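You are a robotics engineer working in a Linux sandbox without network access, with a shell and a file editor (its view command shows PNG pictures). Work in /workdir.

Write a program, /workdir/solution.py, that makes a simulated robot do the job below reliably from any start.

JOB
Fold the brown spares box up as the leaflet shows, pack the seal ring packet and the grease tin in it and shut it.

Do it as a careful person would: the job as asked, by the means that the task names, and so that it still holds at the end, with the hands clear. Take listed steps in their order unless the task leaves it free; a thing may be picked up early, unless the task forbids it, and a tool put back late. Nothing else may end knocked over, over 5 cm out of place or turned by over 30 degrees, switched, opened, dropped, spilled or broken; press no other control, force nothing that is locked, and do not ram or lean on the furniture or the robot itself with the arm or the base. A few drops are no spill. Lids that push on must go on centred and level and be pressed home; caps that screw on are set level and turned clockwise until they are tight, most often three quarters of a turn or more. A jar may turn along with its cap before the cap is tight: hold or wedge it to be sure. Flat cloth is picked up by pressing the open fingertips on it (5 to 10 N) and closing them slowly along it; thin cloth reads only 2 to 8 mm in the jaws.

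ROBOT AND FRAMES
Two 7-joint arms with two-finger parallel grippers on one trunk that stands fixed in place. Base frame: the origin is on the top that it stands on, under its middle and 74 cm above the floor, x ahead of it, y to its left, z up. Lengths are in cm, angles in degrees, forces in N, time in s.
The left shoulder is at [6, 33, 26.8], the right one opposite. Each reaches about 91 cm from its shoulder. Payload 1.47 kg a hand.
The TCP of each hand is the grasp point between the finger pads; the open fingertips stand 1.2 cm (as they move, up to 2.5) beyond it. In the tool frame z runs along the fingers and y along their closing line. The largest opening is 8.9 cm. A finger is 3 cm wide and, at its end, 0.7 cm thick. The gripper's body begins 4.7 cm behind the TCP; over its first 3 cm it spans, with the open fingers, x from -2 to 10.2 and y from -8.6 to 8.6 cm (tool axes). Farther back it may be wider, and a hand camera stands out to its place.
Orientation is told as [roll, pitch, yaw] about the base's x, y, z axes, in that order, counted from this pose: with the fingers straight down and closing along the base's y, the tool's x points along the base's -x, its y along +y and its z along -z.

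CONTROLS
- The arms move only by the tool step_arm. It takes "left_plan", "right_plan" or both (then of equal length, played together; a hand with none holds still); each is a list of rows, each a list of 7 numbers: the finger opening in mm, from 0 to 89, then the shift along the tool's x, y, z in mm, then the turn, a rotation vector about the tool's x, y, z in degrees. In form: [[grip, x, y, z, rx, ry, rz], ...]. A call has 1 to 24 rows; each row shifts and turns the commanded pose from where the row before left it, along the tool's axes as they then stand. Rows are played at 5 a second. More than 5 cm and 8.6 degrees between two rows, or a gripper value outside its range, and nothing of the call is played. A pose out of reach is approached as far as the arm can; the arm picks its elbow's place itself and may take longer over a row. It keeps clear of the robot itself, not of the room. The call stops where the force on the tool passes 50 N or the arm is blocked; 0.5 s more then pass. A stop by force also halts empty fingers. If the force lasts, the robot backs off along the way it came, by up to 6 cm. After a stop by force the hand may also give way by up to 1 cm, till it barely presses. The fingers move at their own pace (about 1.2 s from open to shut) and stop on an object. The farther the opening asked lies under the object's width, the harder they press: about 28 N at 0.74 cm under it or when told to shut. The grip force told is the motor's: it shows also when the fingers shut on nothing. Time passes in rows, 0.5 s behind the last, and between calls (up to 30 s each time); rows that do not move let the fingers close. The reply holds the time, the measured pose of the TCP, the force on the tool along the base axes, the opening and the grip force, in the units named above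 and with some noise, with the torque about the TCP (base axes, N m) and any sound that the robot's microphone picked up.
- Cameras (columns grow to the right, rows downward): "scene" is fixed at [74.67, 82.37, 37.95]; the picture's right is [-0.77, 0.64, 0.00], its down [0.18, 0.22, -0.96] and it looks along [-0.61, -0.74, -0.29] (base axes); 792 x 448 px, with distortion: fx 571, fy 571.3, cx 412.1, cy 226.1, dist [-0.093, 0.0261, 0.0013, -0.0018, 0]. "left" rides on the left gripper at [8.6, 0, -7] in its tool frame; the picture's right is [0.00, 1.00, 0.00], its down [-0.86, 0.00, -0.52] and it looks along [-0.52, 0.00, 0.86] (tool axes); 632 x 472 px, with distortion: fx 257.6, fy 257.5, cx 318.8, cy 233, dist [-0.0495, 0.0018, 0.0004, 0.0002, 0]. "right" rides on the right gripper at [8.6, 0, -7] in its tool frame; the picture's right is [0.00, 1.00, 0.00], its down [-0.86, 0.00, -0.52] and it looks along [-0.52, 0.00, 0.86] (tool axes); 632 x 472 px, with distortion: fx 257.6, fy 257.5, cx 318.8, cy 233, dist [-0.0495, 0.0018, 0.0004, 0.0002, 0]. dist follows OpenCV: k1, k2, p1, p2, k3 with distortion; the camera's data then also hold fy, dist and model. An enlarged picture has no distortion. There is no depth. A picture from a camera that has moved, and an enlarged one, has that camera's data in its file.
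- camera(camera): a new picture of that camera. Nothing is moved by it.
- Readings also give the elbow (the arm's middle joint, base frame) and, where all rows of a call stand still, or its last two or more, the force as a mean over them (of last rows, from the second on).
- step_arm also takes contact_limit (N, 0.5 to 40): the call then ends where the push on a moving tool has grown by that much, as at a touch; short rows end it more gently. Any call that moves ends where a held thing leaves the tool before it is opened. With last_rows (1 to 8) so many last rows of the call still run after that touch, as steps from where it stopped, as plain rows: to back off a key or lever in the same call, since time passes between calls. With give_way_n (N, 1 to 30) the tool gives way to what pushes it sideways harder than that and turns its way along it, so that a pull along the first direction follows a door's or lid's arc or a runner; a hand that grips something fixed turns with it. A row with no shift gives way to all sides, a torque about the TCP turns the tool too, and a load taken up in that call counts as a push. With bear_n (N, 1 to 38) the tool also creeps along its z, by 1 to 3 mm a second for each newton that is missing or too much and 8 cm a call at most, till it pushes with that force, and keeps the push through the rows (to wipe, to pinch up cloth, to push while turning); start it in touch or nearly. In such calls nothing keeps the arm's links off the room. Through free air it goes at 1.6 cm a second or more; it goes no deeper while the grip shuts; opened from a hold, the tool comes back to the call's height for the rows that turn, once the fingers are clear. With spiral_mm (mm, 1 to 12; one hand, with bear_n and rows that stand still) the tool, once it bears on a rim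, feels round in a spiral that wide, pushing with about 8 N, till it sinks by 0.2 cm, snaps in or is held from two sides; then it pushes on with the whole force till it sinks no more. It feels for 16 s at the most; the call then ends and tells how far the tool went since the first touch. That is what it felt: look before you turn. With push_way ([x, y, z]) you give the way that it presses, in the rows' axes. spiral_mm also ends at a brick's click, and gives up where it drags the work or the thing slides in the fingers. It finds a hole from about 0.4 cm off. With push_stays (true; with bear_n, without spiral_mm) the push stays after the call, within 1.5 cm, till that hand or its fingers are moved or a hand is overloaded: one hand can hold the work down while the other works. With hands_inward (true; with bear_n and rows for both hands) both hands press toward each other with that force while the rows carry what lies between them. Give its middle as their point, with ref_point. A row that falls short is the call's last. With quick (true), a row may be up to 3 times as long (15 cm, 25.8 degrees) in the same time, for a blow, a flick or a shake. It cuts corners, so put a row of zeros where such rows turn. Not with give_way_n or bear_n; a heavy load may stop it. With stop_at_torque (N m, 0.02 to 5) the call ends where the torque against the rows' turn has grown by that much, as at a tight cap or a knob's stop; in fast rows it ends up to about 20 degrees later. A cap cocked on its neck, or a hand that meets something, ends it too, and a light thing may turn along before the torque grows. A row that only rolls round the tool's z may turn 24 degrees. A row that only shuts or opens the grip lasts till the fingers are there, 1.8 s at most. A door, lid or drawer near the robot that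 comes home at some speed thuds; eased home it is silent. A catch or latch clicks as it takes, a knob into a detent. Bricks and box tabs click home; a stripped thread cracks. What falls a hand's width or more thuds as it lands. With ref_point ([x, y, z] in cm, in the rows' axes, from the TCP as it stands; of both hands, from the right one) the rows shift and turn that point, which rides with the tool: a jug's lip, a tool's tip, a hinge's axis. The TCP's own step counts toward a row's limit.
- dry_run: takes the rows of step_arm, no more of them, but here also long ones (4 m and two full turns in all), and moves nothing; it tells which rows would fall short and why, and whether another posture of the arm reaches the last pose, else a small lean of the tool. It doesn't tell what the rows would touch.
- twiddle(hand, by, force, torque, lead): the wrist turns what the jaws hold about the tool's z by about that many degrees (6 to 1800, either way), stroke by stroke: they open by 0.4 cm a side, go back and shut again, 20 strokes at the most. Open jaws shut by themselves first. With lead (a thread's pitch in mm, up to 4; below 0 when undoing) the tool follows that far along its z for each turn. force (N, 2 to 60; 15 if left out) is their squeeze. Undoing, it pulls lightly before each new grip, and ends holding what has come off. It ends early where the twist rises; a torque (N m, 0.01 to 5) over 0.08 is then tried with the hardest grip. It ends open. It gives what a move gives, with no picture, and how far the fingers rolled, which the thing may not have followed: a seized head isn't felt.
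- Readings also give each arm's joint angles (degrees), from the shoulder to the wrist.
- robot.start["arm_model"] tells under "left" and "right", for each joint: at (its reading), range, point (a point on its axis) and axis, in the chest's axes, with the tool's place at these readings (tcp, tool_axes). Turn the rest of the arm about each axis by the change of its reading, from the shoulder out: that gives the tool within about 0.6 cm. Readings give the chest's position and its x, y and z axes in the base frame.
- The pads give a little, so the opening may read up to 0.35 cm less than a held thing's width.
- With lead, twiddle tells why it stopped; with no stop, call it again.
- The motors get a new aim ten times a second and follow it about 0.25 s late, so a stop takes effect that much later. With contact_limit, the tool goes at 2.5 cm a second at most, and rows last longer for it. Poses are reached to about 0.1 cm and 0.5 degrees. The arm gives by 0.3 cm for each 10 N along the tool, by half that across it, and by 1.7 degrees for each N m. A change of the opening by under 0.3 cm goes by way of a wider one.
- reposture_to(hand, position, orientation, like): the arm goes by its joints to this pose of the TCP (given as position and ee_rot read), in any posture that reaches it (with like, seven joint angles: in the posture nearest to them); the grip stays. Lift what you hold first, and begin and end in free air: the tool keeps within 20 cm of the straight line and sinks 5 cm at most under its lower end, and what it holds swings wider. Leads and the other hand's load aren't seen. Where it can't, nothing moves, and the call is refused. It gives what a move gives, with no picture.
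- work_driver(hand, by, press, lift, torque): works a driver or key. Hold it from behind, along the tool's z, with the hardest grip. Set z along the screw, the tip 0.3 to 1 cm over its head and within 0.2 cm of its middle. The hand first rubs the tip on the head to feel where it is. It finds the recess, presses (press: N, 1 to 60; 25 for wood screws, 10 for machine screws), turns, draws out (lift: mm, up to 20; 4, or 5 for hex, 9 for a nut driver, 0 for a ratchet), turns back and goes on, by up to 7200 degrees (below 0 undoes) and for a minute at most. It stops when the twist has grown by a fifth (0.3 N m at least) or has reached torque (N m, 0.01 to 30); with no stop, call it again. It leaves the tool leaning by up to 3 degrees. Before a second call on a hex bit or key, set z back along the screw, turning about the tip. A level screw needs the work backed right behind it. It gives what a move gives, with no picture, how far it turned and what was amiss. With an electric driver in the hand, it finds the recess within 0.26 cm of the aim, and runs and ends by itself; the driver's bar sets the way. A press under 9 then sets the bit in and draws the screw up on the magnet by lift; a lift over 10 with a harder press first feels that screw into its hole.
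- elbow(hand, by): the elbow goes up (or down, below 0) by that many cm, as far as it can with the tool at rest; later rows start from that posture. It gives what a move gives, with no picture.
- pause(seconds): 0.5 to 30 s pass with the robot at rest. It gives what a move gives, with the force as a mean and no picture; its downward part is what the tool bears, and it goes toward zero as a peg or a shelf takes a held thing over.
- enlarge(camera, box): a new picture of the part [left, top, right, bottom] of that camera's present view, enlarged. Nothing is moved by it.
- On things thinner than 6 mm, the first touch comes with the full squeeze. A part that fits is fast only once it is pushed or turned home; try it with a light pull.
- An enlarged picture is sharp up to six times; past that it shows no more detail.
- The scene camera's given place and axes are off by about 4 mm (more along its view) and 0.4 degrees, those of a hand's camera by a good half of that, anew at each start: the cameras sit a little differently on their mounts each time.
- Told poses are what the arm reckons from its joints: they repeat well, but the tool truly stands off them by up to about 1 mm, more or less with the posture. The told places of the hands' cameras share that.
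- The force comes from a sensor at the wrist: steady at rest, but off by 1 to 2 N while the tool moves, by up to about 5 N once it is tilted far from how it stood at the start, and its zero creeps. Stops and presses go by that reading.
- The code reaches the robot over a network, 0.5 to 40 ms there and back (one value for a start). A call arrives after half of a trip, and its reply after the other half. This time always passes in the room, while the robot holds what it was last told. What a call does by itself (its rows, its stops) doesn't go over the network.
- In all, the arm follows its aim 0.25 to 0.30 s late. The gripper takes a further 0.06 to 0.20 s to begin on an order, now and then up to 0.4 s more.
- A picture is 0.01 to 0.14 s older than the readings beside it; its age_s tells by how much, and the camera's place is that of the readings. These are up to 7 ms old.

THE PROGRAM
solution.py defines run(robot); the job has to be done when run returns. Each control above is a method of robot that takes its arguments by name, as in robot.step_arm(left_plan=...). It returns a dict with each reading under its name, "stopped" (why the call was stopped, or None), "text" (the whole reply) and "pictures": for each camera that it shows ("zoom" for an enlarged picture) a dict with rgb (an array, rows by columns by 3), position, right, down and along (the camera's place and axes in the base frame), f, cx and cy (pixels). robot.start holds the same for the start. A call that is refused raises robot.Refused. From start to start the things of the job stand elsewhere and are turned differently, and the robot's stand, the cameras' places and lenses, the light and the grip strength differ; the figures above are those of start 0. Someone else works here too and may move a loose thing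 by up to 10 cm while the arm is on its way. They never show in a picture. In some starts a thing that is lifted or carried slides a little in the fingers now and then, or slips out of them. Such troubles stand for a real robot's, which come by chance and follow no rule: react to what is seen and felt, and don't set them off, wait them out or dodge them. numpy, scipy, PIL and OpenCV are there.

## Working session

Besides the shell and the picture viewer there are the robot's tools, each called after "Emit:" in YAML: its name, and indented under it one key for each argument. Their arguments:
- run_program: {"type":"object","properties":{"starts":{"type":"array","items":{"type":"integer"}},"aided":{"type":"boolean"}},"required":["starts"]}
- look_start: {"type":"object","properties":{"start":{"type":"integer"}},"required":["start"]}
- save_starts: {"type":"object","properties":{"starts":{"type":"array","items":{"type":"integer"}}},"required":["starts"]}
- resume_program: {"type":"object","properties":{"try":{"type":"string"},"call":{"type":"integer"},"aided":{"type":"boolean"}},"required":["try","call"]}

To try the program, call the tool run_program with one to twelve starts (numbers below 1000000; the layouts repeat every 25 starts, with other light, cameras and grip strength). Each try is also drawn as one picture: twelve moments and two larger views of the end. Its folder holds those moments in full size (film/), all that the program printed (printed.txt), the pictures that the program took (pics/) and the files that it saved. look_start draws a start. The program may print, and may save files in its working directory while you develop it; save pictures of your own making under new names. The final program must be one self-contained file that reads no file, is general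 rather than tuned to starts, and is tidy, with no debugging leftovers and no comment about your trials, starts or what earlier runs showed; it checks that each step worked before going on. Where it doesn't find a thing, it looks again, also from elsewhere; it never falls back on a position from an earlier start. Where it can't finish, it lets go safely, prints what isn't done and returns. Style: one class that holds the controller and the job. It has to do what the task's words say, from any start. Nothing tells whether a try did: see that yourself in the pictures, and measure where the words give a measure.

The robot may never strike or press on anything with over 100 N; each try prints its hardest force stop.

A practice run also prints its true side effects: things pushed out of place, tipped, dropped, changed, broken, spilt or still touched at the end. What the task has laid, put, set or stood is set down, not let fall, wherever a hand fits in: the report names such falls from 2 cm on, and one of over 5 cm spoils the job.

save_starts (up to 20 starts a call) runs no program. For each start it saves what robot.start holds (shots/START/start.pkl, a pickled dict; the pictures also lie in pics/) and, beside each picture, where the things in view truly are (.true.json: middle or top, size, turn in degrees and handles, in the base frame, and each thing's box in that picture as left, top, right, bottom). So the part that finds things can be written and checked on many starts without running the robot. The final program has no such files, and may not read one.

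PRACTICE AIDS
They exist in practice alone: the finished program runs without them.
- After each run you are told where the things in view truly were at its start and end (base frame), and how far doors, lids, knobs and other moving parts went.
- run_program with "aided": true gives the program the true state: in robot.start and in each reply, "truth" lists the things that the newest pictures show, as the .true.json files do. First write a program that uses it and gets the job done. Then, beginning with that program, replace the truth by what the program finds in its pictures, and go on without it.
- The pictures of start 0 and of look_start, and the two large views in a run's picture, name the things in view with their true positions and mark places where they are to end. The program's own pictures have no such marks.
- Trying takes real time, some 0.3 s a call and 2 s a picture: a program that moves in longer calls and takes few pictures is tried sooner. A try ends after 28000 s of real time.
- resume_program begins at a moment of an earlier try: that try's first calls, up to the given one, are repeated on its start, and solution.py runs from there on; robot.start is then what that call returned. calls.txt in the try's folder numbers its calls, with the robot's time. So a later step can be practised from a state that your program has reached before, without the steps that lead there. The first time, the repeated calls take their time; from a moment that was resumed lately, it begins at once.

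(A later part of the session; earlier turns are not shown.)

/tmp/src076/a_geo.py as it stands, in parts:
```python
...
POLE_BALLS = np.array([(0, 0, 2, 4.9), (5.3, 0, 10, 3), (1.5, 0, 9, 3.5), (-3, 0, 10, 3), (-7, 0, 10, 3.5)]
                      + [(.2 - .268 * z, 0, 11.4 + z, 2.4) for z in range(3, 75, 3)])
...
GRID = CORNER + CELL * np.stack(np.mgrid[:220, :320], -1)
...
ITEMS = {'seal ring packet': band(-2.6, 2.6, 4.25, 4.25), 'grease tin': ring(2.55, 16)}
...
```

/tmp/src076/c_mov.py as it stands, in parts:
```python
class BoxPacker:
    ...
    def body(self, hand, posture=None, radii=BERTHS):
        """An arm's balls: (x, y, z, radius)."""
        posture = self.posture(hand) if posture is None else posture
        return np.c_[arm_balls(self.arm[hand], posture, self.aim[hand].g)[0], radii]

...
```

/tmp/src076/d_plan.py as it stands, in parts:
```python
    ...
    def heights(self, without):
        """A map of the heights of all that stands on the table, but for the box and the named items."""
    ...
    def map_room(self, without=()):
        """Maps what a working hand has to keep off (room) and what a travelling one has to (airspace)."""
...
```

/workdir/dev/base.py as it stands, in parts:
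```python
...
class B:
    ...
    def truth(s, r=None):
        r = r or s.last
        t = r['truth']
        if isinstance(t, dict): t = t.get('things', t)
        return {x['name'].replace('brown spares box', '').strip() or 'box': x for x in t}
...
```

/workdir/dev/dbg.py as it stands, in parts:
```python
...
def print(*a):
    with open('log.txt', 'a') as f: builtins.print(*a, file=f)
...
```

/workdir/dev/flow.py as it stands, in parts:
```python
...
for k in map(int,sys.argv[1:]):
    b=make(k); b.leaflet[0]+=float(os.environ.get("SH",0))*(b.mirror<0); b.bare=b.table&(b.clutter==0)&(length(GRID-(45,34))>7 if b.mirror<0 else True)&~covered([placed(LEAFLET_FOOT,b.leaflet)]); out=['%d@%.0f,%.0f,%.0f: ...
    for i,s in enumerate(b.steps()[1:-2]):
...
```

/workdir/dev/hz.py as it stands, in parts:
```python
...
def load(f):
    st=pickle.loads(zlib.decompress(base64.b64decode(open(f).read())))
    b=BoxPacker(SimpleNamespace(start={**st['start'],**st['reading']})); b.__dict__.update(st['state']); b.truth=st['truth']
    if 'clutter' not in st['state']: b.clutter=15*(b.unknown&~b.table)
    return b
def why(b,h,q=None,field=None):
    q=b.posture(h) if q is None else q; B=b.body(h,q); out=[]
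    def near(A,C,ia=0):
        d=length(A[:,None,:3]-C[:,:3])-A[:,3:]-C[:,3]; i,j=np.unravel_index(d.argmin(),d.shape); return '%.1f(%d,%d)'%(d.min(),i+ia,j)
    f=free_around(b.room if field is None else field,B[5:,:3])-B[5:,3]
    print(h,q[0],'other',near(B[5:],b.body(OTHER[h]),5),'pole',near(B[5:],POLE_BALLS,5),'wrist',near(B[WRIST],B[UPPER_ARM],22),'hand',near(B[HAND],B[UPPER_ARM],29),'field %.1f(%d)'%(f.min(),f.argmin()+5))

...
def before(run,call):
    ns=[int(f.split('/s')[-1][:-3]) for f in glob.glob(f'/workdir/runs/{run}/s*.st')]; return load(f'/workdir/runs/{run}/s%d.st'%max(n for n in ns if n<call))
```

```bash
cd /workdir && sed -e 's/b.leaflet\[0\]+=float(os.environ.get("SH",0))\*(b.mirror<0);/print(b.leaflet); b.leaflet+=eval(os.environ.get("SH","0"));/' -i dev/flow.py && (SH=0 python3 dev/flow.py 18 & SH="(4,-2,12)" python3 dev/flow.py 18 & SH="(6,0,12)" python3 dev/flow.py 18 & for k in 5 9 11 13 16 17; do python3 dev/flow.py $k & done; wait) 2>&1 | cut -c1-420; nproc
```

```text
[ 33.4 -24.  -99. ]
5@16,-2,185: [22,0,162;2.8] R S s E e B b1.4 Q [24,0,168;2.8] F L [24,6,156;2.8] K0.9 W G g [24,9,174;2.8] f {s2.8} {s2.8} p t [23,9,180;2.8] h 195s
[ 40.4  -9.7 -89. ]
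16@20,-8,175: R S s <g2.8>(-2,14) [23,-3,180;2.8] E e B b Q F L [24,6,180;2.8] K [24,6,168;2.8] W G g [24,9,168;2.8] f p t [24,9,186;2.8] h 199s
[ 34.5 -22.8 -94. ]
17@17,-10,180: <g2.2>(44,22) [19,0,168;2.6] R S s E e B b1.1 Q [22,6,174;2.8] F L K [24,12,162;2.8] W G g1.1 [24,12,180;2.8] f p t h1.2 222s
[  34.7   -6.8 -102. ]
18@15,-12,183: [21,-12,168;2.8] R S s [28,6,168;2.8] E <g2.8>(31,42) [24,6,180;2.8] e B b Q F L K [24,6,168;2.8] W G g [27,6,174;2.8] f p1.1 t h 256s
[ 37.9  -8.5 -89. ]
9@21,-12,186: {s1.7} <s2.7>(32,40) <g2.8>(20,42) [21,6,186;2.8] R S s [24,3,174;2.8] E [22,6,180;2.8] e B b Q F L K [22,6,174;2.8] W1.4 G g [24,12,180;2.7] f p t h 277s
[ 34.  -18.6 -95. ]
13@16,-7,173: [20,3,168;2.8] R S s [24,3,162;2.8] E e B1.5 [22,3,174;2.8] b Q <g2.8>(20,42) [24,6,144;2.8] F L [24,9,168;2.8] K [19,9,168;2.8] W G g1.5 [22,6,180;2.8] f0.1 {s1.4} p t1.4 [20,9,180;2.8] h-0.9 283s
[ 34.2 -10.1 -93. ]
11@17,-8,183: {s2.6} <s2.4>(32,40) {g2.8} <g2.8>(22,41) [19,9,180;2.8] R S s [18,3,180;2.8] E1.1 e B b1.3 Q [23,9,162;2.5] F L K W1.2 [24,9,162;2.6] G g [24,15,180;2.8] f p t h 305s
[  34.7   -6.8 -102. ]
18@15,-12,183: {s2.5} {s2.2} <s1.6>(-9,17) <g2.5>(44,22) [23,9,180;2.0] R S s [27,6,174;2.8] E1.4 e [24,6,162;2.8] B [24,3,180;2.8] b Q F L K [24,9,162;2.8] W [24,6,162;2.8] G g1.5 [24,3,174;2.8] f1.2 p t [24,6,186;2.8] h 308s
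[  34.7   -6.8 -102. ]
18@15,-12,183: [15,-12,150;0.7] R0.8 <g2.8>(22,36) [18,0,168;2.8] S [23,6,168;-0.1] s E1.0 e1.5 [19,6,174;2.5] B [22,-3,162;2.5] b Q F1.3 L [24,9,168;2.5] K [21,9,162;2.5] W [24,15,162;2.8] G [24,6,168;2.8] g [23,18,180;2.3] f {s0.9} p t h1.4 342s
2
```

```bash
cd /workdir && dev/f 076_start74 "SET THE LEAFLET" 1 16 | cut -c1-330; cat runs/076_start74/printed.txt | tail -5 | cut -c1-300; sed -n 20,30p runs/076_start74/calls.txt; dev/f 076_start70 "FOLD THE NEAR SIDE" 1 20 | cut -c1-330
```

```text
SET THE LEAFLET BACK
   refused 23 right [33. -9. 15. 153. 52. -63. -21.] it found no way there; nothing moved
   STOP 25 reposture_to stopped (right hand): the arm was blocked; the commanded pose is now the measured one l[0.1 0. 0.3]z10.3 r[-0.7 -0.7 0.8]z33.9 [-30.2 63.4 108.1 1
  room 2.3 [(r, array([0., -1., -0.])), (l, array([-0., 1., 0.]))]
36 l[-0.1 -0.1 0.1] r[0.1 -0.4 -0.1] [-0.1 0.1 0.]
37 l[-0.1 -0.1 0.] r[-0.1 -0.3 -0.2] [-0.1 0.1 0.]
38 l[0.2 -2.5 0.2] r[0. 3.4 0.8] [-0.1 0.1 0.]
39 l[-0.7 -4.2 0.2] r[-0.5 3.5 2.9] [-0.1 0.1 0.]
   BUMP 40 leaflet [10. 0. 0. 0.] step_arm None [88.4 -57.7 -90.6 150.7 133.8 -40. -142.8] [105.8 -64.4 -97.5 129.9 131.8 -47.3 -143.1] [-6.4 7. 14.1 150.1 -136.9 -26.9 1
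40 l[-0.3 -2.8 -0.2] r[-0.4 2.2 0.1] [-0.1 0.1 0.]
41 l[-0. -0.1 0.] r[0.1 -0.6 -0.1] [-0.1 0.1 0.]
  #52 t86 [7.7 16.7 180.] err [0.1 -0.1 0.] s?
RAISE THE SIDES
  room -9.0 -> [18.5 -12. 168.] 2.5 13s
MOVE THE BOX
  #77 t157 [7.6 16.8 180.2] err [-0. 0. 0.2] s?
20 32.5 s step_arm
21 35.2 s reposture_to
22 36.0 s reposture_to
23 37.0 s reposture_to
24 39.5 s reposture_to
25 42.9 s reposture_to
26 44.5 s reposture_to
27 45.4 s reposture_to
28 52.0 s reposture_to
29 53.3 s reposture_to
30 54.7 s reposture_to
FOLD THE NEAR SIDE
  room 2.6 [(l, (0, 0, -15)), (r)]
87 r[0. -2.2 5.2] [0.1 -0. 0.1]
88 r[-2.1 -2.7 15.6] [0.1 -0. 0.1]
89 r[-1.1 -2.9 17.9] [0.1 -0. 0.1]
90 r[-0.9 -3. 17.9] [0.1 -0. 0.1]
91 r[-2.1 -1.6 20.7] [0.1 -0. 0.1]
92 r[-0.8 -1. 20.1] [0.1 -0. 0.1]
93 l[-8.4 5.2 11.] r[-0.2 -1.2 19.8] nS=143 nFE=-16 nBE=-16 [0.1 -0. 0.1]
95 l[0.2 0.7 -0.2] r[-0. -1.3 20.] nS=85 nFE=-10 nBE=-10 [0.1 -0. 0.1]
   STOP 98 reposture_to stopped (left hand): the arm was blocked (upper arm on something outside); the commanded pose is now the measu l[-0.4 0.3 -0.3]z37.7 r[-0.1 0.1 0.
  #102 t190 [19.6 -10.1 -3.2] err [0. -0.2 -0.4] nS=85/85 nFE=0/-10 nBE=0/-10
FOLD THE NEAR FRONT EAR
  room -9.0 -> [24.5 -6. 0.] 2.7 4s
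MOVE THE BOX
  room 2.8 [(r), (l)]
111 r[0.3 0.1 0.1] g37.1 [-0. 0.2 0.4]
112 r[-0. 0.2 0.1] g2.9 fS=90 [0.3 0.1 0.4]
113 r[0.1 -0.2 0.3] g2.9 [5.2 4.3 3.8]
114 r[0.2 0.2 -0.1] g36.8 fS=85 [5.2 4.3 3.8]
```

```bash
cd /workdir && cat src/c_mov.py src/b_arm.py
```

```text
class BoxPacker:
    """The controller and the job."""

    def __init__(self, robot):
        self.robot, self.reading = robot, robot.start
        self.random = np.random.default_rng(0)
        self.arm = {hand: arm_model(robot.start, hand) for hand in HANDS}
        self.aim = {hand: self.measured(hand) for hand in HANDS}
        self.zero = {hand: np.zeros(3) for hand in HANDS}   # the force read in free air
        self.mount = {hand: np.zeros(3) for hand in HANDS}  # how far a camera sits off its told place
        self.white = {}                                     # each camera's colour cast
        self.place, self.mirror = np.zeros(3), 1            # of the box: x, y, turn; -1 if the lid lies to the right
        self.angle = dict.fromkeys(PANELS, 0.)
        self.creased = set()                                # the panels whose creases have been set
        self.squared = self.locked = self.carrying = False
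        self.clicks = 0
        self.items, self.packed = dict.fromkeys(ITEMS), set()
        self.leaflet = self.leaflet_home = None             # where it stands, and where it stood if it was set back
        self.table = np.ones(GRID.shape[:2], bool)
        self.bare = self.table.copy()                       # where nothing lies that isn't part of the job
        self.clutter = 34 * self.table                      # how tall the things around may be
        self.room = self.airspace = None
        self.tried = []                                     # where the hands have begun the present step so far

    # ---- Frames and readings ----

    def frame(self, place):
        return turn(Z, place[2]) * (self.mirror, 1, 1), np.r_[place[:2], 0]

    def world(self, pose):
        axes, origin = self.frame(self.place)
        return Pose(axes @ pose.p + origin, axes @ pose.R * (1, self.mirror, 1), pose.g)

    def local(self, pose):
        axes, origin = self.frame(self.place)
        return Pose((pose.p - origin) @ axes, axes.T @ pose.R * (1, self.mirror, 1), pose.g)

    def measured(self, hand):
        R = Rotation.from_euler('xyz', self.reading[f'{hand}_ee_rot'], degrees=True).as_matrix() @ DOWN
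        return Pose(np.array(self.reading[f'{hand}_position']), R, np.clip(10 * self.reading[f'{hand}_opening'], 0, 89))

    def here(self, hand):
        return self.local(self.aim[hand])

    def force(self, hand):
        return (self.reading[f'{hand}_contact_force'] - self.zero[hand]) @ self.frame(self.place)[0]

    def posture(self, hand):
        return np.array([self.reading[f'{hand}_joint angles']])

    def body(self, hand, posture=None, radii=BERTHS):
        """An arm's balls: (x, y, z, radius)."""
        posture = self.posture(hand) if posture is None else posture
        return np.c_[arm_balls(self.arm[hand], posture, self.aim[hand].g)[0], radii]

    def take_bearings(self):
        """Counts further moves from where the hands really are."""
        self.aim = {hand: self.measured(hand)._replace(g=self.aim[hand].g) for hand in HANDS}

    # ---- Moving ----

    def play(self, rows, **options):
        """Plays up to 24 rows of poses in the base frame. Returns why the call was stopped, or None."""
        plans = {f'{hand}_plan': [] for hand in rows[0]}
        for row in rows:
            for hand, pose in row.items():
                before, self.aim[hand] = self.aim[hand], pose
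                twist = Rotation.from_matrix(before.R.T @ pose.R).as_rotvec(degrees=True)
                plans[f'{hand}_plan'].append(np.r_[pose.g, 10 * (pose.p - before.p) @ before.R, twist].tolist())
        self.reading = self.robot.step_arm(**plans, **options)
        self.clicks += sum(line.count('click') for line in self.reading['text'].splitlines() if 'heard' in line)
        if self.reading['stopped']:
            self.take_bearings()
        return self.reading['stopped']

    def move(self, paths, pace=4.5, jolted=False, **options):
        """Moves the hands in step through their poses, `pace` cm a row. Returns whether a touch ended the move.

        If a jolt on the hand that holds the work down stops the move, that hand presses again and it goes on, once."""
        rows = [self.aim]
        holding = {hand: [self.here(hand)] for hand in HANDS if hand not in paths and self.force(hand)[2] > 8}
        for k in range(max(map(len, paths.values()))):
            legs = {hand: (rows[-1][hand], self.world(path[min(k, len(path) - 1)])) for hand, path in paths.items()}
            count = max(rows_needed(*leg, pace, 8) for leg in legs.values())
            rows += [dict(zip(legs, poses)) for poses in zip(*(between(*leg, count) for leg in legs.values()))]
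        for first in range(1, len(rows), 24):
            stop = self.play(rows[first:first + 24], **options) or ''
            jolt = not jolted and 'its limit' in stop and any(hand in stop for hand in holding)
            if jolt or 'held thing' in stop and not self.carrying:
                if holding:
                    self.move(holding, .3)
                rest = rows[min(first + int(re.search(r'\d+', stop)[0]), len(rows) - 1):]
                return self.move({hand: [self.local(row[hand]) for row in rest] for hand in paths}, pace, jolted or jolt,
                                 **options)
            if stop and 'contact_limit' in options and 'held thing' not in stop:
                return True
            if stop:
                raise RuntimeError(stop)
            if any(length(self.measured(hand).p - self.aim[hand].p) > 1 + length(self.force(hand)) / 10 for hand in paths):
                raise RuntimeError('an arm fell short')
        return False

    def grip(self, hand, opening):
        """Opens or shuts the fingers and returns the opening that they reach."""
        self.move({hand: [self.here(hand)._replace(g=opening)]})
        return self.measured(hand).g

    def wait(self, seconds):
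        self.reading = self.robot.pause(seconds=seconds)

    def descend(self, parts, step):
        """Feels the way down to just above the first poses. Returns whether it was clear; if not, it looks again."""
        self.take_bearings()
        touched = self.move({part.hand: [shifted(part.path[0], Z * .6)] for part in parts}, contact_limit=6)
        self.take_bearings()
        self.zero = {hand: np.array(self.reading[f'{hand}_contact_force']) for hand in HANDS}
        if touched:
            self.inspect(step.creases)
        return not touched

    def nudge(self, ways, newtons, stiffness, most):
        """Steps hands along their ways till they push with this force, or have gone `most`. Returns how far they went."""
        went = 0
        for _ in range(6):
            missing = newtons + np.mean([self.force(hand) @ way for hand, way in ways.items()])
            if abs(missing) < 1 or went >= most:
                break
            step = min(missing / stiffness, most - went)
            self.move({hand: [shifted(self.here(hand), way * step)] for hand, way in ways.items()}, .3)
            went += step
        return went

    def press(self, hand, pose, newtons):
        """Sets the fingertips down at a pose and presses straight down there."""
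        self.move({hand: [shifted(pose, Z * -.1)]}, .3)
        for _ in range(5):
            excess = self.force(hand) - Z * newtons
            if abs(excess).max() < 1.8:
                break
            if self.here(hand).p[2] < pose.p[2] - 1.2:
                raise RuntimeError('there is nothing firm under the fingers')
            self.move({hand: [shifted(self.here(hand), excess * (.02, .02, .025))]}, .3)

    def retreat(self):
        """Lets go of what is pinched and lifts the hands into free air, as far as they will go."""
        self.carrying = False
        self.map_room()
        for _ in range(2):
            self.take_bearings()
            with suppress(RuntimeError, self.robot.Refused):
                for hand in HANDS:
                    if self.measured(hand).g > self.aim[hand].g + 1.5:
                        self.grip(hand, min(89, self.measured(hand).g + 22))
                tops = {hand: self.local(self.hover(self.aim[hand])) for hand in HANDS}
                if any(tops[hand].p[2] > self.aim[hand].p[2] + .5 for hand in HANDS):
                    self.move({hand: [tops[hand]] for hand in HANDS}, 2)
                return


def distance_field(height):
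    """For each level and map cell, the distance to what stands on a map of heights."""
    flat = np.array([cv2.distanceTransform((height <= z).astype('u1'), cv2.DIST_L2, 0) for z in LEVELS])
    flat = np.minimum(flat * CELL, 99) ** 2
    return np.sqrt([(flat[:k + 1] + LEVELS[k::-1, None, None] ** 2).min(0) for k in range(len(LEVELS))])


def free_around(field, points):
    return field[(np.clip(np.round(points[..., 2]).astype(int), 0, len(LEVELS) - 1), *cells(points))]


def arm_model(start, hand):
    """An arm's joints in the base frame, and its balls as they lie at the model's readings."""
    model = {key: np.array(value) for key, value in start['arm_model'][hand].items()}
    chest, axes = np.array(start['chest position']), np.array(start['chest axes'])
    arm = SimpleNamespace(at=model['at'], limits=model['range'].T, point=model['point'] @ axes + chest,
                          axis=model['axis'] @ axes / length(model['axis'])[:, None],
                          tcp=model['tcp'] @ axes + chest, R=(model['tool_axes'] @ axes).T)
    arm.foot = arm.point[0, :2]
    R, t = link_frames(arm, np.zeros((1, 7)))
    centres = LINK_BALLS[:, 1:4] * (1, -np.sign(arm.foot[1]), 1) + np.r_[arm.foot, 0]
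    arm.balls = np.einsum('bji,bj->bi', R[0, LINKS], centres - t[0, LINKS])
    return arm


def link_frames(arm, postures):
    """For each posture and link, its turn and shift from the model's readings."""
    angles, skew = (postures - arm.at)[..., None, None], np.cross(np.eye(3), arm.axis[:, None])
    R = np.eye(3) + sin(angles) * skew + (1 - cos(angles)) * (skew @ skew)
    t = arm.point - np.einsum('njab,jb->nja', R, arm.point)
    for j in range(1, 7):
        t[:, j] = t[:, j - 1] + np.einsum('nab,nb->na', R[:, j - 1], t[:, j])
        R[:, j] = R[:, j - 1] @ R[:, j]
    return R, t


def tool_of(arm, frames):
    R, t = frames
    return R[:, 6] @ arm.tcp + t[:, 6], R[:, 6] @ arm.R


def solve(arm, p, R, postures, rounds):
    """The postures nearest to the given ones that bring the tool to p and R, and by how much they miss."""
    for left in range(rounds, -1, -1):
        frames = link_frames(arm, postures)
        tcp, axes = tool_of(arm, frames)
        twist = np.cross(axes, R, axis=-2).sum(-1) / 2
        angle = np.arctan2(length(twist), ((axes * R).sum((1, 2)) - 1) / 2)
        error = np.c_[(p - tcp) / 30, twist * (angle / (length(twist) + 1e-9))[:, None]]
        if not left:
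            return postures, length(error)
        points, pivots = (np.einsum('njab,jb->nja', frames[0], vectors) for vectors in (arm.point, arm.axis))
        rates = np.concatenate([np.cross(pivots, tcp[:, None] - points - frames[1]) / 30, pivots], 2)
        step = rates @ np.linalg.solve(rates.transpose(0, 2, 1) @ rates + 1e-4 * np.eye(6), error[..., None])
        step = np.degrees(step[..., 0])
        postures = np.clip(postures + step / np.maximum(1, abs(step).max(1, keepdims=True) / 25), *arm.limits)


def arm_balls(arm, postures, opening):
    R, t = link_frames(arm, postures)
    tcp, axes = tool_of(arm, (R, t))
    return np.concatenate([np.einsum('nkab,kb->nka', R[:, LINKS], arm.balls) + t[:, LINKS],
                           hand_balls(opening) @ axes.transpose(0, 2, 1) + tcp[:, None]], 1)


def clearance(arm, postures, opening, field, others):
    """Each posture's room: to other balls, to itself (twice), in a field, over the table, behind, to the joints' ends."""
    balls = arm_balls(arm, postures, opening)
    moving, radii, upper = balls[:, MOVING], RADII[MOVING], (balls[:, UPPER_ARM], BERTHS[UPPER_ARM])
    slack = np.minimum(postures - arm.limits[0], arm.limits[1] - ELBOW_RESERVE - postures)
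    return np.c_[gap(moving, radii, others[:, :3], others[:, 3]),
                 gap(balls[:, WRIST], RADII[WRIST], *upper) - 2,
                 gap(balls[:, HAND], RADII[HAND], *upper),
                 (free_around(field, moving) - radii)[:, 2:].min(1),
                 (moving[..., 2] - radii)[:, :-4].min(1) + 1,
                 (moving[..., 0] - radii).min(1) + ROOM_BEHIND,
                 slack.min(1) / 4 - .5]


def distinct(groups, postures, merit, most):
    """The indices of the best few postures of each group that differ clearly from one another."""
    chosen = []
    for group in np.unique(groups):
        left = np.flatnonzero(groups == group)
        for _ in range(most):
            if len(left):
                chosen.append(left[merit[left].argmax()])
                left = left[abs(postures[left] - postures[chosen[-1]]).max(1) > 18]
    return np.array(chosen, int)
```

```bash
cd /workdir && grep -h "blocked" runs/0{69,70,71,72,73,74,75,76}_*/log.txt | wc -l; grep "blocked" runs/0{63,64,65,66,67,68,69,70,71,72,73,74,75,76}_*/log.txt | sed -e 's/the commanded pose is now the meas[a-z ]*//' | cut -c1-330; cat dev/dbg.py | head -90
```

```text
3
runs/075_start49/log.txt:   STOP 24 reposture_to stopped (right hand): the arm was blocked; [ 0.5  0.7 -0.1]z10.2 r[-0.7  1.1 -0.1]z40.7
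runs/076_start70/log.txt:   STOP 98 reposture_to stopped (left hand): the arm was blocked (upper arm on something outside); [-0.4  0.3 -0.3]z37.7 r[-0.1  0.1  0.1]z9.4 [ 72.1 -62.7  13.2 138.2  -7.1  97.8  22.6] [ 70.1 -75.5  11.9 140.7  -4.3 102.9  35.4]
runs/076_start74/log.txt:   STOP 25 reposture_to stopped (right hand): the arm was blocked; [0.1 0.  0.3]z10.3 r[-0.7 -0.7  0.8]z33.9 [ -30.2   63.4  108.1  150.2   27.7  -47.  -145.7] [  4.4  -3.4  28.2 151.4 -50.2 -67.5 -54.5]

import pickle, time, base64, zlib, builtins, traceback
np.set_printoptions(precision=1, suppress=True, linewidth=200)
def print(*a):
    with open('log.txt', 'a') as f: builtins.print(*a, file=f)
def short(n): return {'flap':'FL','front wall':'FW','far wing':'fG','near wing':'nG'}.get(n) or ''.join(w[0] if w in('far','near') else w[0].upper() for w in n.split())
KEEP='squared white mount place mirror angle creased locked clicks items packed leaflet leaflet_home table clutter bare'.split()
class Counting:
    def __init__(s, robot, n): s.r, s.n, s.truth, s.shots = robot, n, {}, []; s.start, s.Refused = robot.start, robot.Refused
    def __getattr__(s, name):
        def call(**kw):
            s.n += 1
            try: r = getattr(s.r, name)(**kw)
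            except s.Refused as e: s.n -= 1; print('   refused', s.n, kw.get('hand'), np.round(kw.get('like',0)), str(e)[:70]); raise
            t = r.get('truth') or []
            for x in (t.get('things') if isinstance(t, dict) else t): s.truth[x['name'].replace('brown spares box', '').strip() or 'box'] = x
            for k, x in s.truth.items():
                if 'centre' in x and 'now' not in x and k not in ('box', 'inside', *ITEMS):
                    c = np.r_[x['centre'], x.get('yaw', 0) / 5]; o = s.__dict__.setdefault('was', {}).setdefault(k, c)
                    if abs(c - o).max() > .25: print('   BUMP', s.n, k, c - o, name, kw.get('hand'), *[np.array(q[h + '_joint angles']) for h in HANDS if kw.get('hand', h) == h for q in (s.__dict__.get('last', s.start), r) if 'left_position' in q]); s.was[k] = c
            if 'left_position' in r: s.last = r
            if r.get('stopped') and kw.get('contact_limit') != 3: print('   STOP', s.n, name, r['stopped'][:110], *[h[0] + str(np.array(r[h + '_contact_force'])) + 'z%.1f' % r[h + '_position'][2] for h in HANDS], *([np.array(r[kw['hand'] + '_joint angles']), np.array(kw['like'])] if 'like' in kw else []))
            if 'short' in r['text']: print('   SHORT', s.n, [l[-75:] for l in r['text'].split('\n') if 'short' in l][:1])
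            for l in r['text'].split('\n'):
                if 'heard' in l: print('   ', l)
            if name == 'camera': s.shots.append(r['pictures'][kw['camera']])
            return r
        return call
class Dbg(BoxPacker):
    def __init__(s, robot):
        st = pickle.loads(zlib.decompress(base64.b64decode(STATE))) if STATE else None
        r = Counting(robot, st['n'] if st else 0)
        if st: r.start = {**st['start'], **st['reading'], **{k:v for k,v in robot.start.items() if k!='arm_model'}}
        BoxPacker.__init__(s, r); s.inside = False; s.t0=time.time()
        if st: s.__dict__.update({k:v for k,v in st['state'].items() if v is not None})
        s.resumed = bool(st)
        if st and 'clutter' not in st['state']: s.clutter = 15 * (s.unknown & ~s.table)
        if st and 'creased' not in st['state']:
            s.creased = {n for n in PANELS if s.angle[n] > 60}; s.robot.truth = st['truth']; s.angle.update(s.true_angles())
    def true_angles(s):
        T = s.robot.truth; m = {'far': 'right', 'near': 'left'} if s.mirror > 0 else {'far': 'left', 'near': 'right'}
        name = lambda n: ' '.join(m.get(w, {'wing': 'lid wing', 'flap': 'lid flap'}.get(w, w)) for w in n.split())
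        A = {n: T[name(n)]['now'] for n in PANELS if name(n) in T}; A['base'] = T.get('box', {}).get('tilt', 0)
        if 'back wall' in A: A['back wall'] -= A['base']
        return A if T else {}
    def true_place(s):
        T = s.robot.truth
        if 'back wall' not in T: return np.full(3, np.nan)
        a = heading(T['back wall']['axis']); a = (a + 90) % 360 - 90
        return np.r_[placed(np.array([[0, -9.65]]), np.r_[T['back wall']['pivot'][:2], a])[0], a]
    def report(s):
        A = s.true_angles(); T = s.robot.truth; old = getattr(s, 'old', {})
        show = [n for n in PANELS if (abs(A.get(n, s.angle[n]) - old.get(n, (0,0))[0]) > 3 or abs(s.angle[n] - old.get(n, (0,0))[1]) > 6)]
        s.old = {**old, **{n: (A.get(n, s.angle[n]), s.angle[n]) for n in show}}
        items = [n[0] + ('?' if p is None else str(p[:2] - T[n]['centre'][:2])) for n, p in s.items.items() if p is None or n in T and length(p[:2] - T[n]['centre'][:2]) > .5]
        print('  #%d t%.0f' % (s.robot.n, s.reading['t']), s.place, 'err', s.place - s.true_place(), ' '.join('%s=%.0f/%.0f' % (short(n), s.angle[n], A.get(n, np.nan)) for n in show), *items)
        keep = lambda d: {k: v for k, v in d.items() if k not in ('pictures', 'truth')}
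        open('s%d.st' % s.robot.n, 'wb').write(base64.b64encode(zlib.compress(pickle.dumps(dict(n=s.robot.n, start=keep(s.robot.start), reading=keep(s.reading), truth=T, state={k: getattr(s, k, None) for k in KEEP})))))
    def survey(s):
        if s.resumed: return s.white or s.inspect(())
        BoxPacker.survey(s); print('table', GRID[s.table].min(0), GRID[s.table].max(0), 'leaflet', s.leaflet, list(s.items.values())); s.report()
    def inspect(s, *a):
        s.inside = False; prior = pickle.loads(pickle.dumps({k: getattr(s, k, None) for k in KEEP}))
        try: BoxPacker.inspect(s, *a)
        finally:
            s.report()
            shots=[{**x,'rgb':cv2.imencode('.jpg',x['rgb'],[cv2.IMWRITE_JPEG_QUALITY,97,cv2.IMWRITE_JPEG_SAMPLING_FACTOR,cv2.IMWRITE_JPEG_SAMPLING_FACTOR_444])[1]} for x in s.robot.shots[-2:]]; s.robot.shots.clear()
            open('v%d.vw' % s.robot.n, 'wb').write(zlib.compress(pickle.dumps(dict(prior=prior, creases=a, shots=shots, angles=s.true_angles(), place=s.true_place()))))
    def attempt(s, step, may_move):
        s.count = getattr(s, 'count', Counter()); s.count[step.label] += 1
        if step.label == UNTIL or str(s.count.total() - 1) == UNTIL or s.count[step.label] > (20 if 'move' in step.label else 5 if step.item else 3) or s.robot.n > 1250: raise SystemExit
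        print(step.label.upper()); s.label = step.label; BoxPacker.attempt(s, step, may_move)
    def follow_leaflet(s, v):
        a = s.leaflet; r = BoxPacker.follow_leaflet(s, v)
        if a is not None and (s.leaflet != a).any(): print('  leaflet err?', s.leaflet - a)
        return r
    def fit_box(s, *a):
        r = BoxPacker.fit_box(s, *a); s.fits = getattr(s, 'fits', [])[:3] + [r[0]]; return r
    def plan(s, *a):
        r = BoxPacker.plan(s, *a); s.last_room = r[0]; return r
    def better_place(s, step, room):
        t = time.time(); p = BoxPacker.better_place(s, step, room); print('  room %.1f -> ' % room, p, '%.1f %.0fs' % (s.last_room, time.time() - t)); return p
    def undisturbed(s, step, tol):
        n, p, b = s.robot.n + 2, s.place, s.items.get(step.item); s.fits = []; r = BoxPacker.undisturbed(s, step, tol); a = s.items.get(step.item)
        if not r: print('  disturbed', n, s.place - p, *([a if a is None else a - b] if step.item else []))
        return r
    def descend(s, parts, step):
        print('  room %.1f' % s.last_room, [(p.hand[0], p.style[0] if isinstance(p.style,tuple) and callable(p.style[-1]) else getattr(p.style,'args',p.style)) for p in parts]); r = BoxPacker.descend(s, parts, step); s.inside = r; s.seen = s.true_angles()
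        return r
    def move(s, paths, *a, **kw):
```

```bash
cd /workdir && sed -n 100,200p src/a_geo.py
```

```text
FRONT_EARS, BACK_EARS = ('near front ear', 'far front ear'), ('far back ear', 'near back ear')
FRONT, SEESAW = ('front wall', 'wall top', 'inner wall'), ('base', 'back wall')
BACK_CREASE = np.array([0, 9.65, .15])
CARD, RIM = .3, 5.5
SET_SHARE = .58  # of a bend, this much stays when the card springs back
ITEMS = {'seal ring packet': band(-2.6, 2.6, 4.25, 4.25), 'grease tin': ring(2.55, 16)}
ITEM_HEIGHT, ITEM_WIDTH = 1.8, 51
LEAFLET, LEAFLET_FOOT, LEAFLET_SLOPE = band(0, 14.5, 21, 21), band(0, 19.5, 21, 21), 1.88
WORK_DEPTH = 33.5  # how much free table the blank needs ahead of the robot


def cos(degrees):
    return np.cos(np.radians(degrees))


def sin(degrees):
    return np.sin(np.radians(degrees))


def heading(vector):
    return np.degrees(np.arctan2(vector[1], vector[0]))


def length(vectors):
    return np.linalg.norm(vectors, axis=-1)


def turn(axis, degrees):
    return cv2.Rodrigues(np.radians(degrees) * np.asarray(axis, float))[0]


def at_height(points, z):
    return np.concatenate([points, np.broadcast_to(z, points.shape[:-1])[..., None]], -1)


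def slab(outline, height):
    return np.r_[at_height(outline, 0), at_height(outline, height)]


def placed(points, place):
    """Plane points as they lie at a place (x, y, turn), or at each of many places."""
    x, y, angle = np.asarray(place, float).T[..., None]
    u, v = points.T[:2]
    return np.stack([x + u * cos(angle) - v * sin(angle), y + u * sin(angle) + v * cos(angle)], -1)


def panel_frames(angles):
    """For each panel, the turn and shift from the flat blank to the folded box."""
    frames = {None: (np.eye(3), np.zeros(3))}
    for name, panel in PANELS.items():
        (R, t), crease = frames[panel.parent], panel.out * panel.hinge + Z * CARD / 2
        fold = turn((panel.out[1], -panel.out[0], 0), angles[name])
        frames[name] = R @ fold, t + R @ (crease - fold @ crease)
    return frames


def tip_length(opening):
    """How far the fingertips stand beyond the TCP."""
    return np.sqrt(30.25 - (opening / 20 - .8935) ** 2) - 3.004


def tips_of(pose):
    return pose.p + pose.R[:, 2] * tip_length(pose.g)


def tool(tips, yaw, lean=(0, 0), opening=0, leading=0 * X):
    """The pose with the fingertips at `tips`, the camera toward `yaw` and the wrist leaning toward +u and +v.

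    With `leading`, `tips` is the narrow side of the fingertips that faces that way, not their middle."""
    R = turn((-lean[1], lean[0], 0), 1) @ turn(Z, yaw + 180) @ DOWN
    return Pose(tips - R @ (1.5 * np.sign(R[:, 0] @ leading), 0, tip_length(opening)), R, opening)


def standing(pose):
    """The pose raised so that the lowest corner of the fingertips is where their middle was."""
    return shifted(pose, Z * (1.5 * abs(pose.R[2, 0]) + .65 * abs(pose.R[2, 1])))


def shifted(pose, by):
    return pose._replace(p=pose.p + by)


def pusher(name, style, r, z, inward=0):
    """Shut fingers whose narrow side faces a panel's crease from `r` outside it; style: (place along it, yaw, lean)."""
    (along, yaw, lean), out = style, PANELS[name].out
    across = abs(np.cross(out, Z))
    tips = out * (PANELS[name].hinge + r) + across * along + Z * z
    return tool(tips, heading(out) + yaw, across * lean - out * inward, leading=-out)


def pusher_styles(name):
    places = (26, 28.5, 23.5) if name in WINGS else (0, 4, -4, 7.5, -7.5)
    return [(along, yaw, lean) for lean in (0, 15, -15) for along in places for yaw in (0, 180)]


def bending(name, style, radius, angle):
    """The poses in which a corner of the fingertips bends an upright panel on to `angle`."""
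    return [pusher(name, style, radius * cos(a) - .15 * sin(a), radius * sin(a) + .15) for a in np.linspace(90, angle, 7)]


def astride_front(style, outside, z, opening, tilt=0):
```

```bash
cd /workdir && cat > /tmp/q2.py <<'E'
exec(open('dev/hz.py').read())
b=before('076_start70',98); b.map_room(); print(b.leaflet, [ (k,v.get('centre'),v.get('yaw'),v.get('size')) for k,v in b.truth.items() if 'now' not in v])
for q in [72.1,-62.7,13.2,138.2,-7.1,97.8,22.6],[70.1,-75.5,11.9,140.7,-4.3,102.9,35.4]:
    q=np.array([q]); print(b.body('left',q)[:16]); why(b,'left',q,b.airspace)
print(POLE_BALLS)
b=before('076_start74',25); b.map_room()
for q in [-30.2,63.4,108.1,150.2,27.7,-47,-145.7],[4.4,-3.4,28.2,151.4,-50.2,-67.5,-54.5]:
    why(b,'right',np.array([q]),b.airspace)
E
python3 /tmp/q2.py; sed -n 1,72p src/a_geo.py; sed -n 94,100p runs/076_start70/calls.txt
```

```text
[-11.5  -9.   92. ] [('box', [19.6, -9.8, 0.2], -3.0, [18.3, 19.3, 0.3]), ('seal ring packet', [18.4, -51.5, 0.9], 145.0, [8.5, 5.2, 1.8]), ('inside', None, -3.0, [15.6, 15.6]), ('grease tin', [25.7, -36.9, 0.9], 155.0, [5.1, 5.1, 1.8]), ('leaflet', [-20.7, -9.1, 13.3], 92.0, [42.0, 19.3, 26.5])]
[[ 6.  33.   5.   8.6]
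 [ 6.  33.  10.   8.1]
 [ 6.  33.  15.   7.8]
 [ 6.  33.  21.   7. ]
 [ 6.  33.  26.8  6.8]
 [ 1.3 31.5 26.8  5. ]
 [-4.  29.8 26.8  5.3]
 [-5.7 35.  29.6  4.8]
 [-6.8 40.2 32.4  5. ]
 [-2.1 41.8 32.4  4.5]
 [ 2.5 43.7 32.6  5. ]
 [ 0.8 49.2 35.6  4.5]
 [-0.6 53.4 37.9  6.5]
 [-2.4 55.1 44.7  7. ]
 [ 1.9 56.  45.7  6.6]
 [ 6.2 57.1 46.6  7. ]]
left [ 72.1 -62.7  13.2 138.2  -7.1  97.8  22.6] other 16.7(32,35) pole 11.6(34,13) wrist 19.2(28,4) hand 12.7(39,4) field 15.7(6)
[[ 6.  33.   5.   8.6]
 [ 6.  33.  10.   8.1]
 [ 6.  33.  15.   7.8]
 [ 6.  33.  21.   7. ]
 [ 6.  33.  26.8  6.8]
 [ 1.3 31.3 26.8  5. ]
 [-3.9 29.4 26.8  5.3]
 [-5.9 35.1 28.4  4.8]
 [-7.4 40.7 29.9  5. ]
 [-2.7 42.4 29.9  4.5]
 [ 1.8 44.5 30.   5. ]
 [-0.3 50.5 31.6  4.5]
 [-2.  55.  32.9  6.5]
 [-4.2 58.  39.1  7. ]
 [ 0.  59.3 40.   6.6]
 [ 4.2 60.8 40.9  7. ]]
left [ 70.1 -75.5  11.9 140.7  -4.3 102.9  35.4] other 22.9(34,35) pole 14.8(34,13) wrist 16.8(28,4) hand 8.1(39,4) field 13.2(12)
[[  0.    0.    2.    4.9]
 [  5.3   0.   10.    3. ]
 [  1.5   0.    9.    3.5]
 [ -3.    0.   10.    3. ]
 [ -7.    0.   10.    3.5]
 [ -0.6   0.   14.4   2.4]
 [ -1.4   0.   17.4   2.4]
 [ -2.2   0.   20.4   2.4]
 [ -3.    0.   23.4   2.4]
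 [ -3.8   0.   26.4   2.4]
 [ -4.6   0.   29.4   2.4]
 [ -5.4   0.   32.4   2.4]
 [ -6.2   0.   35.4   2.4]
 [ -7.    0.   38.4   2.4]
 [ -7.8   0.   41.4   2.4]
 [ -8.6   0.   44.4   2.4]
 [ -9.4   0.   47.4   2.4]
 [-10.3   0.   50.4   2.4]
 [-11.1   0.   53.4   2.4]
 [-11.9   0.   56.4   2.4]
 [-12.7   0.   59.4   2.4]
 [-13.5   0.   62.4   2.4]
 [-14.3   0.   65.4   2.4]
 [-15.1   0.   68.4   2.4]
 [-15.9   0.   71.4   2.4]
 [-16.7   0.   74.4   2.4]
 [-17.5   0.   77.4   2.4]
 [-18.3   0.   80.4   2.4]
 [-19.1   0.   83.4   2.4]]
right [ -30.2   63.4  108.1  150.2   27.7  -47.  -145.7] other 1.8(32,34) pole 19.3(24,11) wrist 5.2(22,7) hand 24.4(30,6) field -2.4(15)
right [  4.4  -3.4  28.2 151.4 -50.2 -67.5 -54.5] other 7.2(32,34) pole 16.5(6,8) wrist 12.6(26,8) hand 20.4(33,8) field 6.0(23)
"""Folds the spares box from its flat blank, packs the packet and the tin in it and shuts it.

Lengths are in cm, angles in degrees, forces in N and finger openings in mm. All handwork is written in the box frame:
its origin is the middle of the box's base, u runs across it away from the robot and v toward the lid.
"""
import re
from collections import Counter, namedtuple
from contextlib import suppress
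from functools import partial
from itertools import chain, product
from types import SimpleNamespace

import cv2
import numpy as np
from scipy import ndimage
from scipy.spatial import KDTree
from scipy.spatial.transform import Rotation

Pose = namedtuple('Pose', 'p R g')                          # TCP, tool axes, finger opening
Panel = namedtuple('Panel', 'parent out hinge outline')     # the crease lies `hinge` from the origin along `out`
Way = namedtuple('Way', 'style path key', defaults=[0])     # one way to play a role; like keys go together best
Part = namedtuple('Part', 'hand style path key posture room cost balls')  # a way as one arm would go it
Step = namedtuple('Step', 'label done action creases item', defaults=[(), None])

HANDS = ('left', 'right')
OTHER = {'left': 'right', 'right': 'left'}
X, Y, Z = np.eye(3)
DOWN = np.diag([-1., 1., -1.])

# Balls that cover the right arm at zero readings, from its foot: (link, x, y, z, radius). The left is its mirror image.
LINK_BALLS = np.array([
    (0, 0, 0, 5, 5), (0, 0, 0, 10, 4.8), (0, 0, 0, 15, 4.8), (0, 0, 0, 21, 4.8), (0, 0, 0, 26.8, 6.8), (0, 0, 5, 26.8, 5),
    (1, 0, 10.5, 26.8, 5.3), (1, 0, 10.5, 33, 4.8), (1, 0, 10, 39, 5), (1, 0, 5, 39, 4.5), (1, 0, 0, 39.5, 5),
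    (1, 0, 0, 46, 4.5), (2, 0, 0, 51, 6.5), (2, 5.25, 0, 56, 7), (2, 5.25, -4.5, 56, 6.6), (3, 5.25, -9, 56, 7),
    (3, 1.5, -9, 60.5, 6.6), (3, -2.5, -8.5, 65, 6.8), (3, -2.5, -4, 65, 6.3), (3, -2.5, 0, 66, 6.6),
    (3, -2.5, 0, 72, 6.2), (4, -2.5, -1, 77, 4), (4, -2.5, -6, 83, 3.3), (4, -2.5, -6, 90.4, 4),
    (5, -2.5, 2, 90.4, 4.5), (5, -6, 3, 90.4, 4.2), (5, -10.1, 0, 89, 4.8), (5, -10.1, 0, 95, 4.3),
    (5, -10.1, 0, 100, 4.3)])
# Balls that cover a hand, in its tool frame: (x, y, z, radius, share of the opening that adds to y).
HAND_BALLS = np.array([
    (0, 2.2, -10, 3.6, 0), (0, -2.2, -10, 3.6, 0), (-3.8, 0, -10, 2.8, 0), (9.2, 0, -8, 2.9, 0), (6.5, 0, -12, 2, 0),
    (0, 3.3, -5.5, 2, .4), (0, -3.3, -5.5, 2, -.4), (0, .3, -2, 1.5, .5), (0, -.3, -2, 1.5, -.5),
    (0, 0, .3, 1.2, .5), (0, 0, .3, 1.2, -.5)])
LINKS, RADII = LINK_BALLS[:, 0].astype(int), np.r_[LINK_BALLS[:, 4], HAND_BALLS[:, 3]]
BERTHS = RADII + np.pad((3.6, 3.3, 3, 2.2), (0, len(RADII) - 4))  # the arms give their columns a wide berth
COLUMN, MOVING, UPPER_ARM, WRIST, HAND = slice(5), slice(5, None), slice(12), slice(22, 29), slice(29, None)
# The pole between the arms: (x, y, z, radius).
POLE_BALLS = np.array([(0, 0, 2, 4.9), (5.3, 0, 10, 3), (1.5, 0, 9, 3.5), (-3, 0, 10, 3), (-7, 0, 10, 3.5)]
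                      + [(.2 - .268 * z, 0, 11.4 + z, 2.4) for z in range(3, 75, 3)])
FLANGE, POLE_FOOT, ROOM_BEHIND, ELBOW_RESERVE = 6.3, 3.6, 27, np.array([0, 0, 0, 8, 0, 0, 0])
AMPLE, ENOUGH = 3., 1.                  # room around a working arm
TRAVEL_ROOM = 6, 3, 3, 3, 2, 2, .5       # room around a travelling arm, in the order of clearance()

# Maps of the table: cell size, the place of the first cell, and the place of every cell.
CELL, CORNER = .5, np.array([-40., -80.])
GRID = CORNER + CELL * np.stack(np.mgrid[:220, :320], -1)
LEVELS = np.arange(48, dtype='f')


def band(v0, v1, half0, half1):
    return np.array([(-half0, v0), (half0, v0), (half1, v1), (-half1, v1)], float)


def ring(radius, count):
    angles = np.linspace(0, 2 * np.pi, count, endpoint=False)
    return radius * np.c_[np.cos(angles), np.sin(angles)]


def blank_panels():
    """The panels of the flat blank, each after its parent. The base and the back wall seesaw on the table."""
    ear = np.array([(9.43, 9.3), (14.2, 9.3), (14.2, 13.35), (13.2, 15.3), (9.43, 15.3)])
    wall = np.array([(9.15, -9.4), (14.36, -9.4), (14.36, 9.4), (9.15, 9.4)])
94 176.7 s pause
95 178.9 s step_arm
96 180.4 s step_arm
97 182.5 s step_arm
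98 186.6 s reposture_to
99 188.9 s reposture_to
100 190.2 s reposture_to
```

View /workdir/runs/076_start70/film.png

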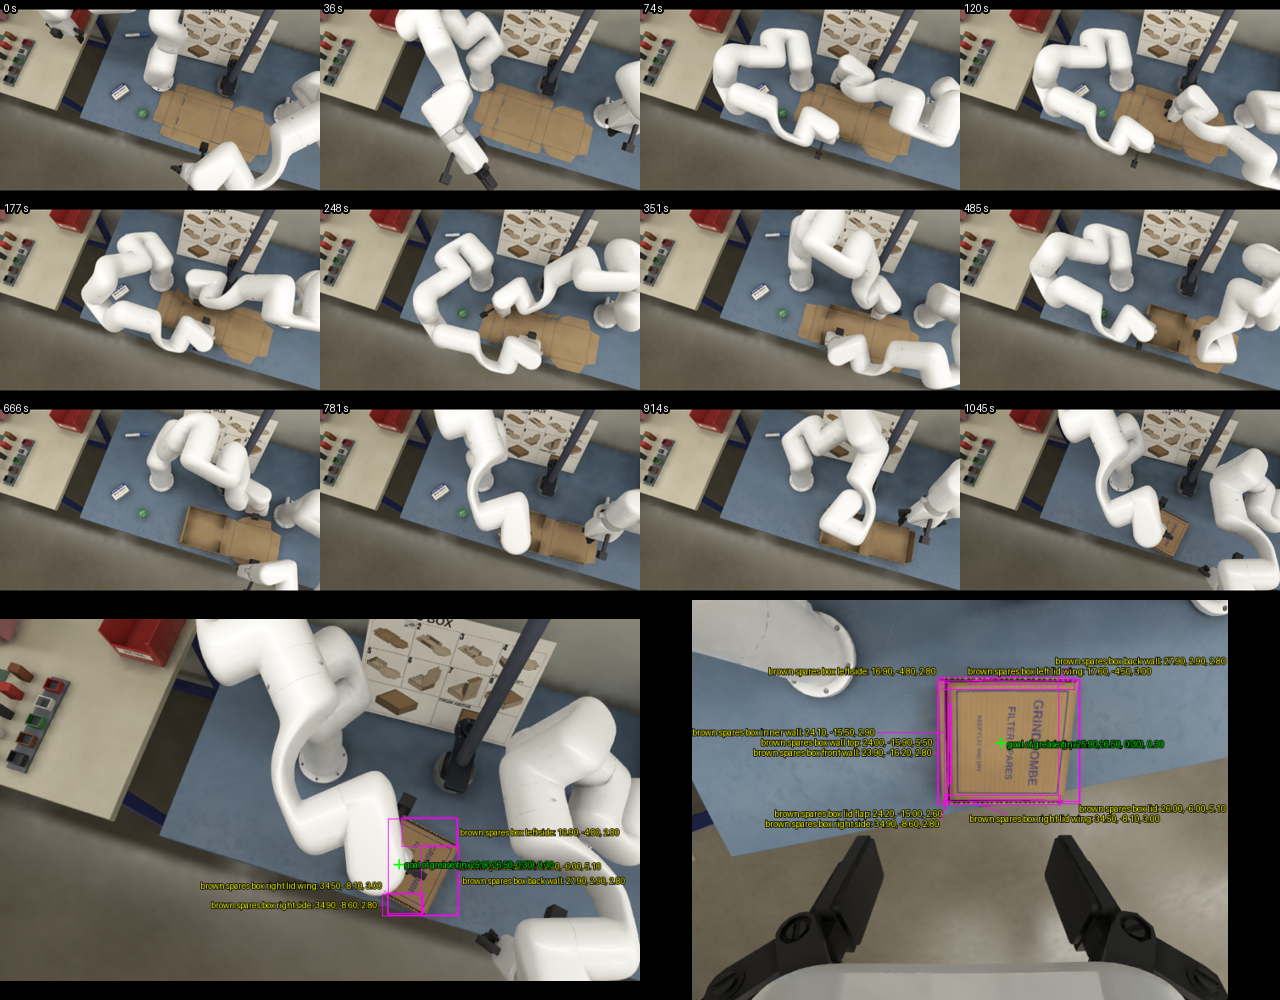

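```bash
cd /workdir && cat > /tmp/q3.py <<'E'
exec(open('dev/hz.py').read())
b=before('076_start70',98)
im=np.dstack([(b.clutter>0)*255,b.table*100,~b.bare*255]).astype('u1'); im[b.heights(ITEMS)>20]=(255,255,255)
m=cv2.resize(im[::-1,::-1],(632,472),interpolation=0); print(GRID[b.table].min(0),GRID[b.table].max(0))
P=sorted(glob.glob('runs/076_start70/pics/*.png'))[:7]; print(P)
I=[cv2.resize(cv2.imread(p),(632,472)) for p in P]
cv2.imwrite('/tmp/a.png',cv2.resize(np.vstack([np.hstack(I[:4]),np.hstack(I[4:]+[m])]),None,fx=.65,fy=.65,interpolation=cv2.INTER_AREA))
E
python3 /tmp/q3.py
```

```text
[-33. -67.] [36.5 63. ]
['runs/076_start70/pics/000_left.png', 'runs/076_start70/pics/000_right.png', 'runs/076_start70/pics/000_scene.png', 'runs/076_start70/pics/009_left.png', 'runs/076_start70/pics/010_right.png', 'runs/076_start70/pics/019_left.png', 'runs/076_start70/pics/020_right.png']
```

View /tmp/a.png

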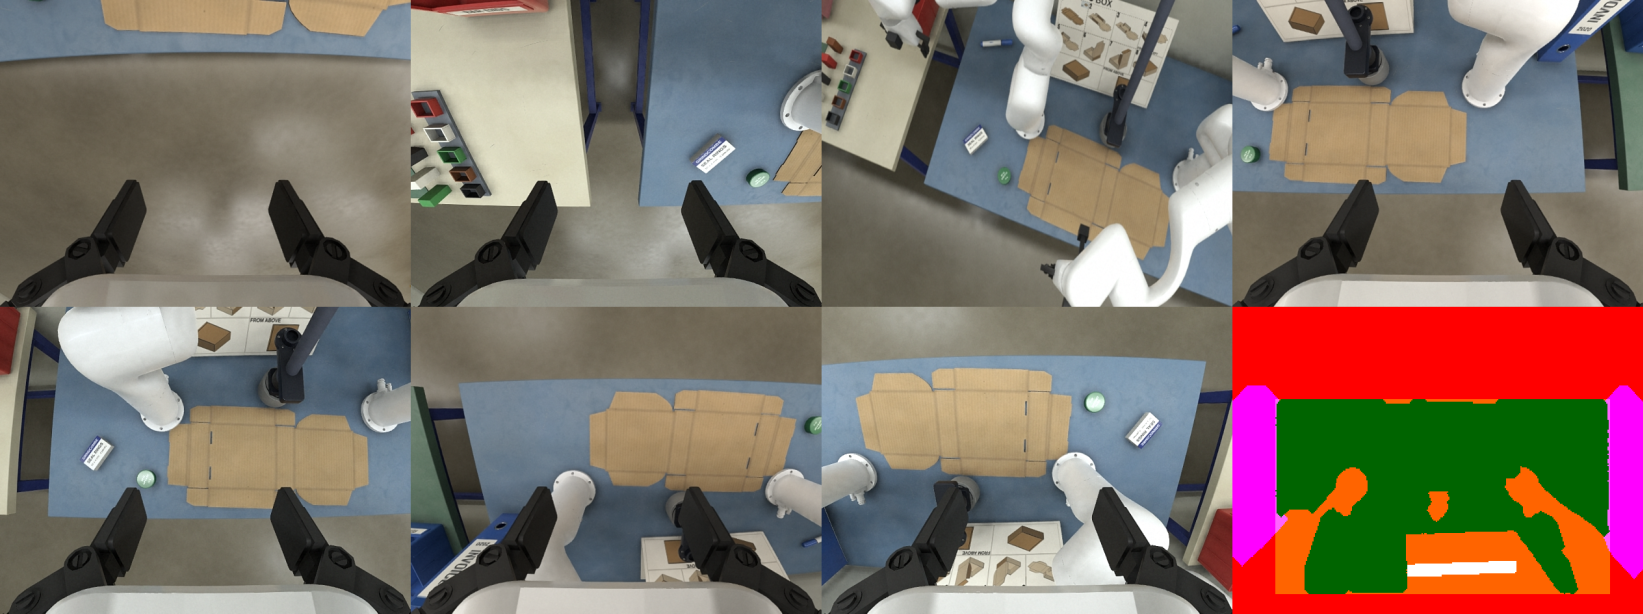

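```bash
cd /workdir && cat > /tmp/q3.py <<'E'
exec(open('dev/hz.py').read())
runs={}
for d in sorted(glob.glob('runs/0[67]*_start*')):
    ns=[int(f.split('/s')[-1][:-3]) for f in glob.glob(d+'/s*.st')]
    if ns and min(ns)<30: runs[int(d.split('start')[1])%25]=d+'/s%d.st'%min(ns)
I=[]
for k in sorted(runs):
    b=load(runs[k]); beside = b.table.any(1, keepdims=True) & (abs(GRID[..., 1]) > 40)
    old=b.heights(ITEMS)==34
    new=ndimage.binary_dilation(ndimage.binary_erosion(~b.bare&beside&b.table, iterations=7), iterations=17,mask=~b.bare)
    b.clutter=34*new; new=b.heights(ITEMS)==34
    im=np.dstack([b.table*0,b.table*100,~b.bare*155]).astype('u1'); im[new]=(255,0,0); im[old]=255
    im=im[::-1,::-1].copy(); cv2.putText(im,str(k),(150,20),0,.6,(255,255,0),2); I.append(im)
I+=[I[0]*0]*(-len(I)%5)
cv2.imwrite('/tmp/a.png',np.vstack([np.hstack(I[i:i+5]) for i in range(0,len(I),5)]))
E
python3 /tmp/q3.py
```

```text
(no output)
```

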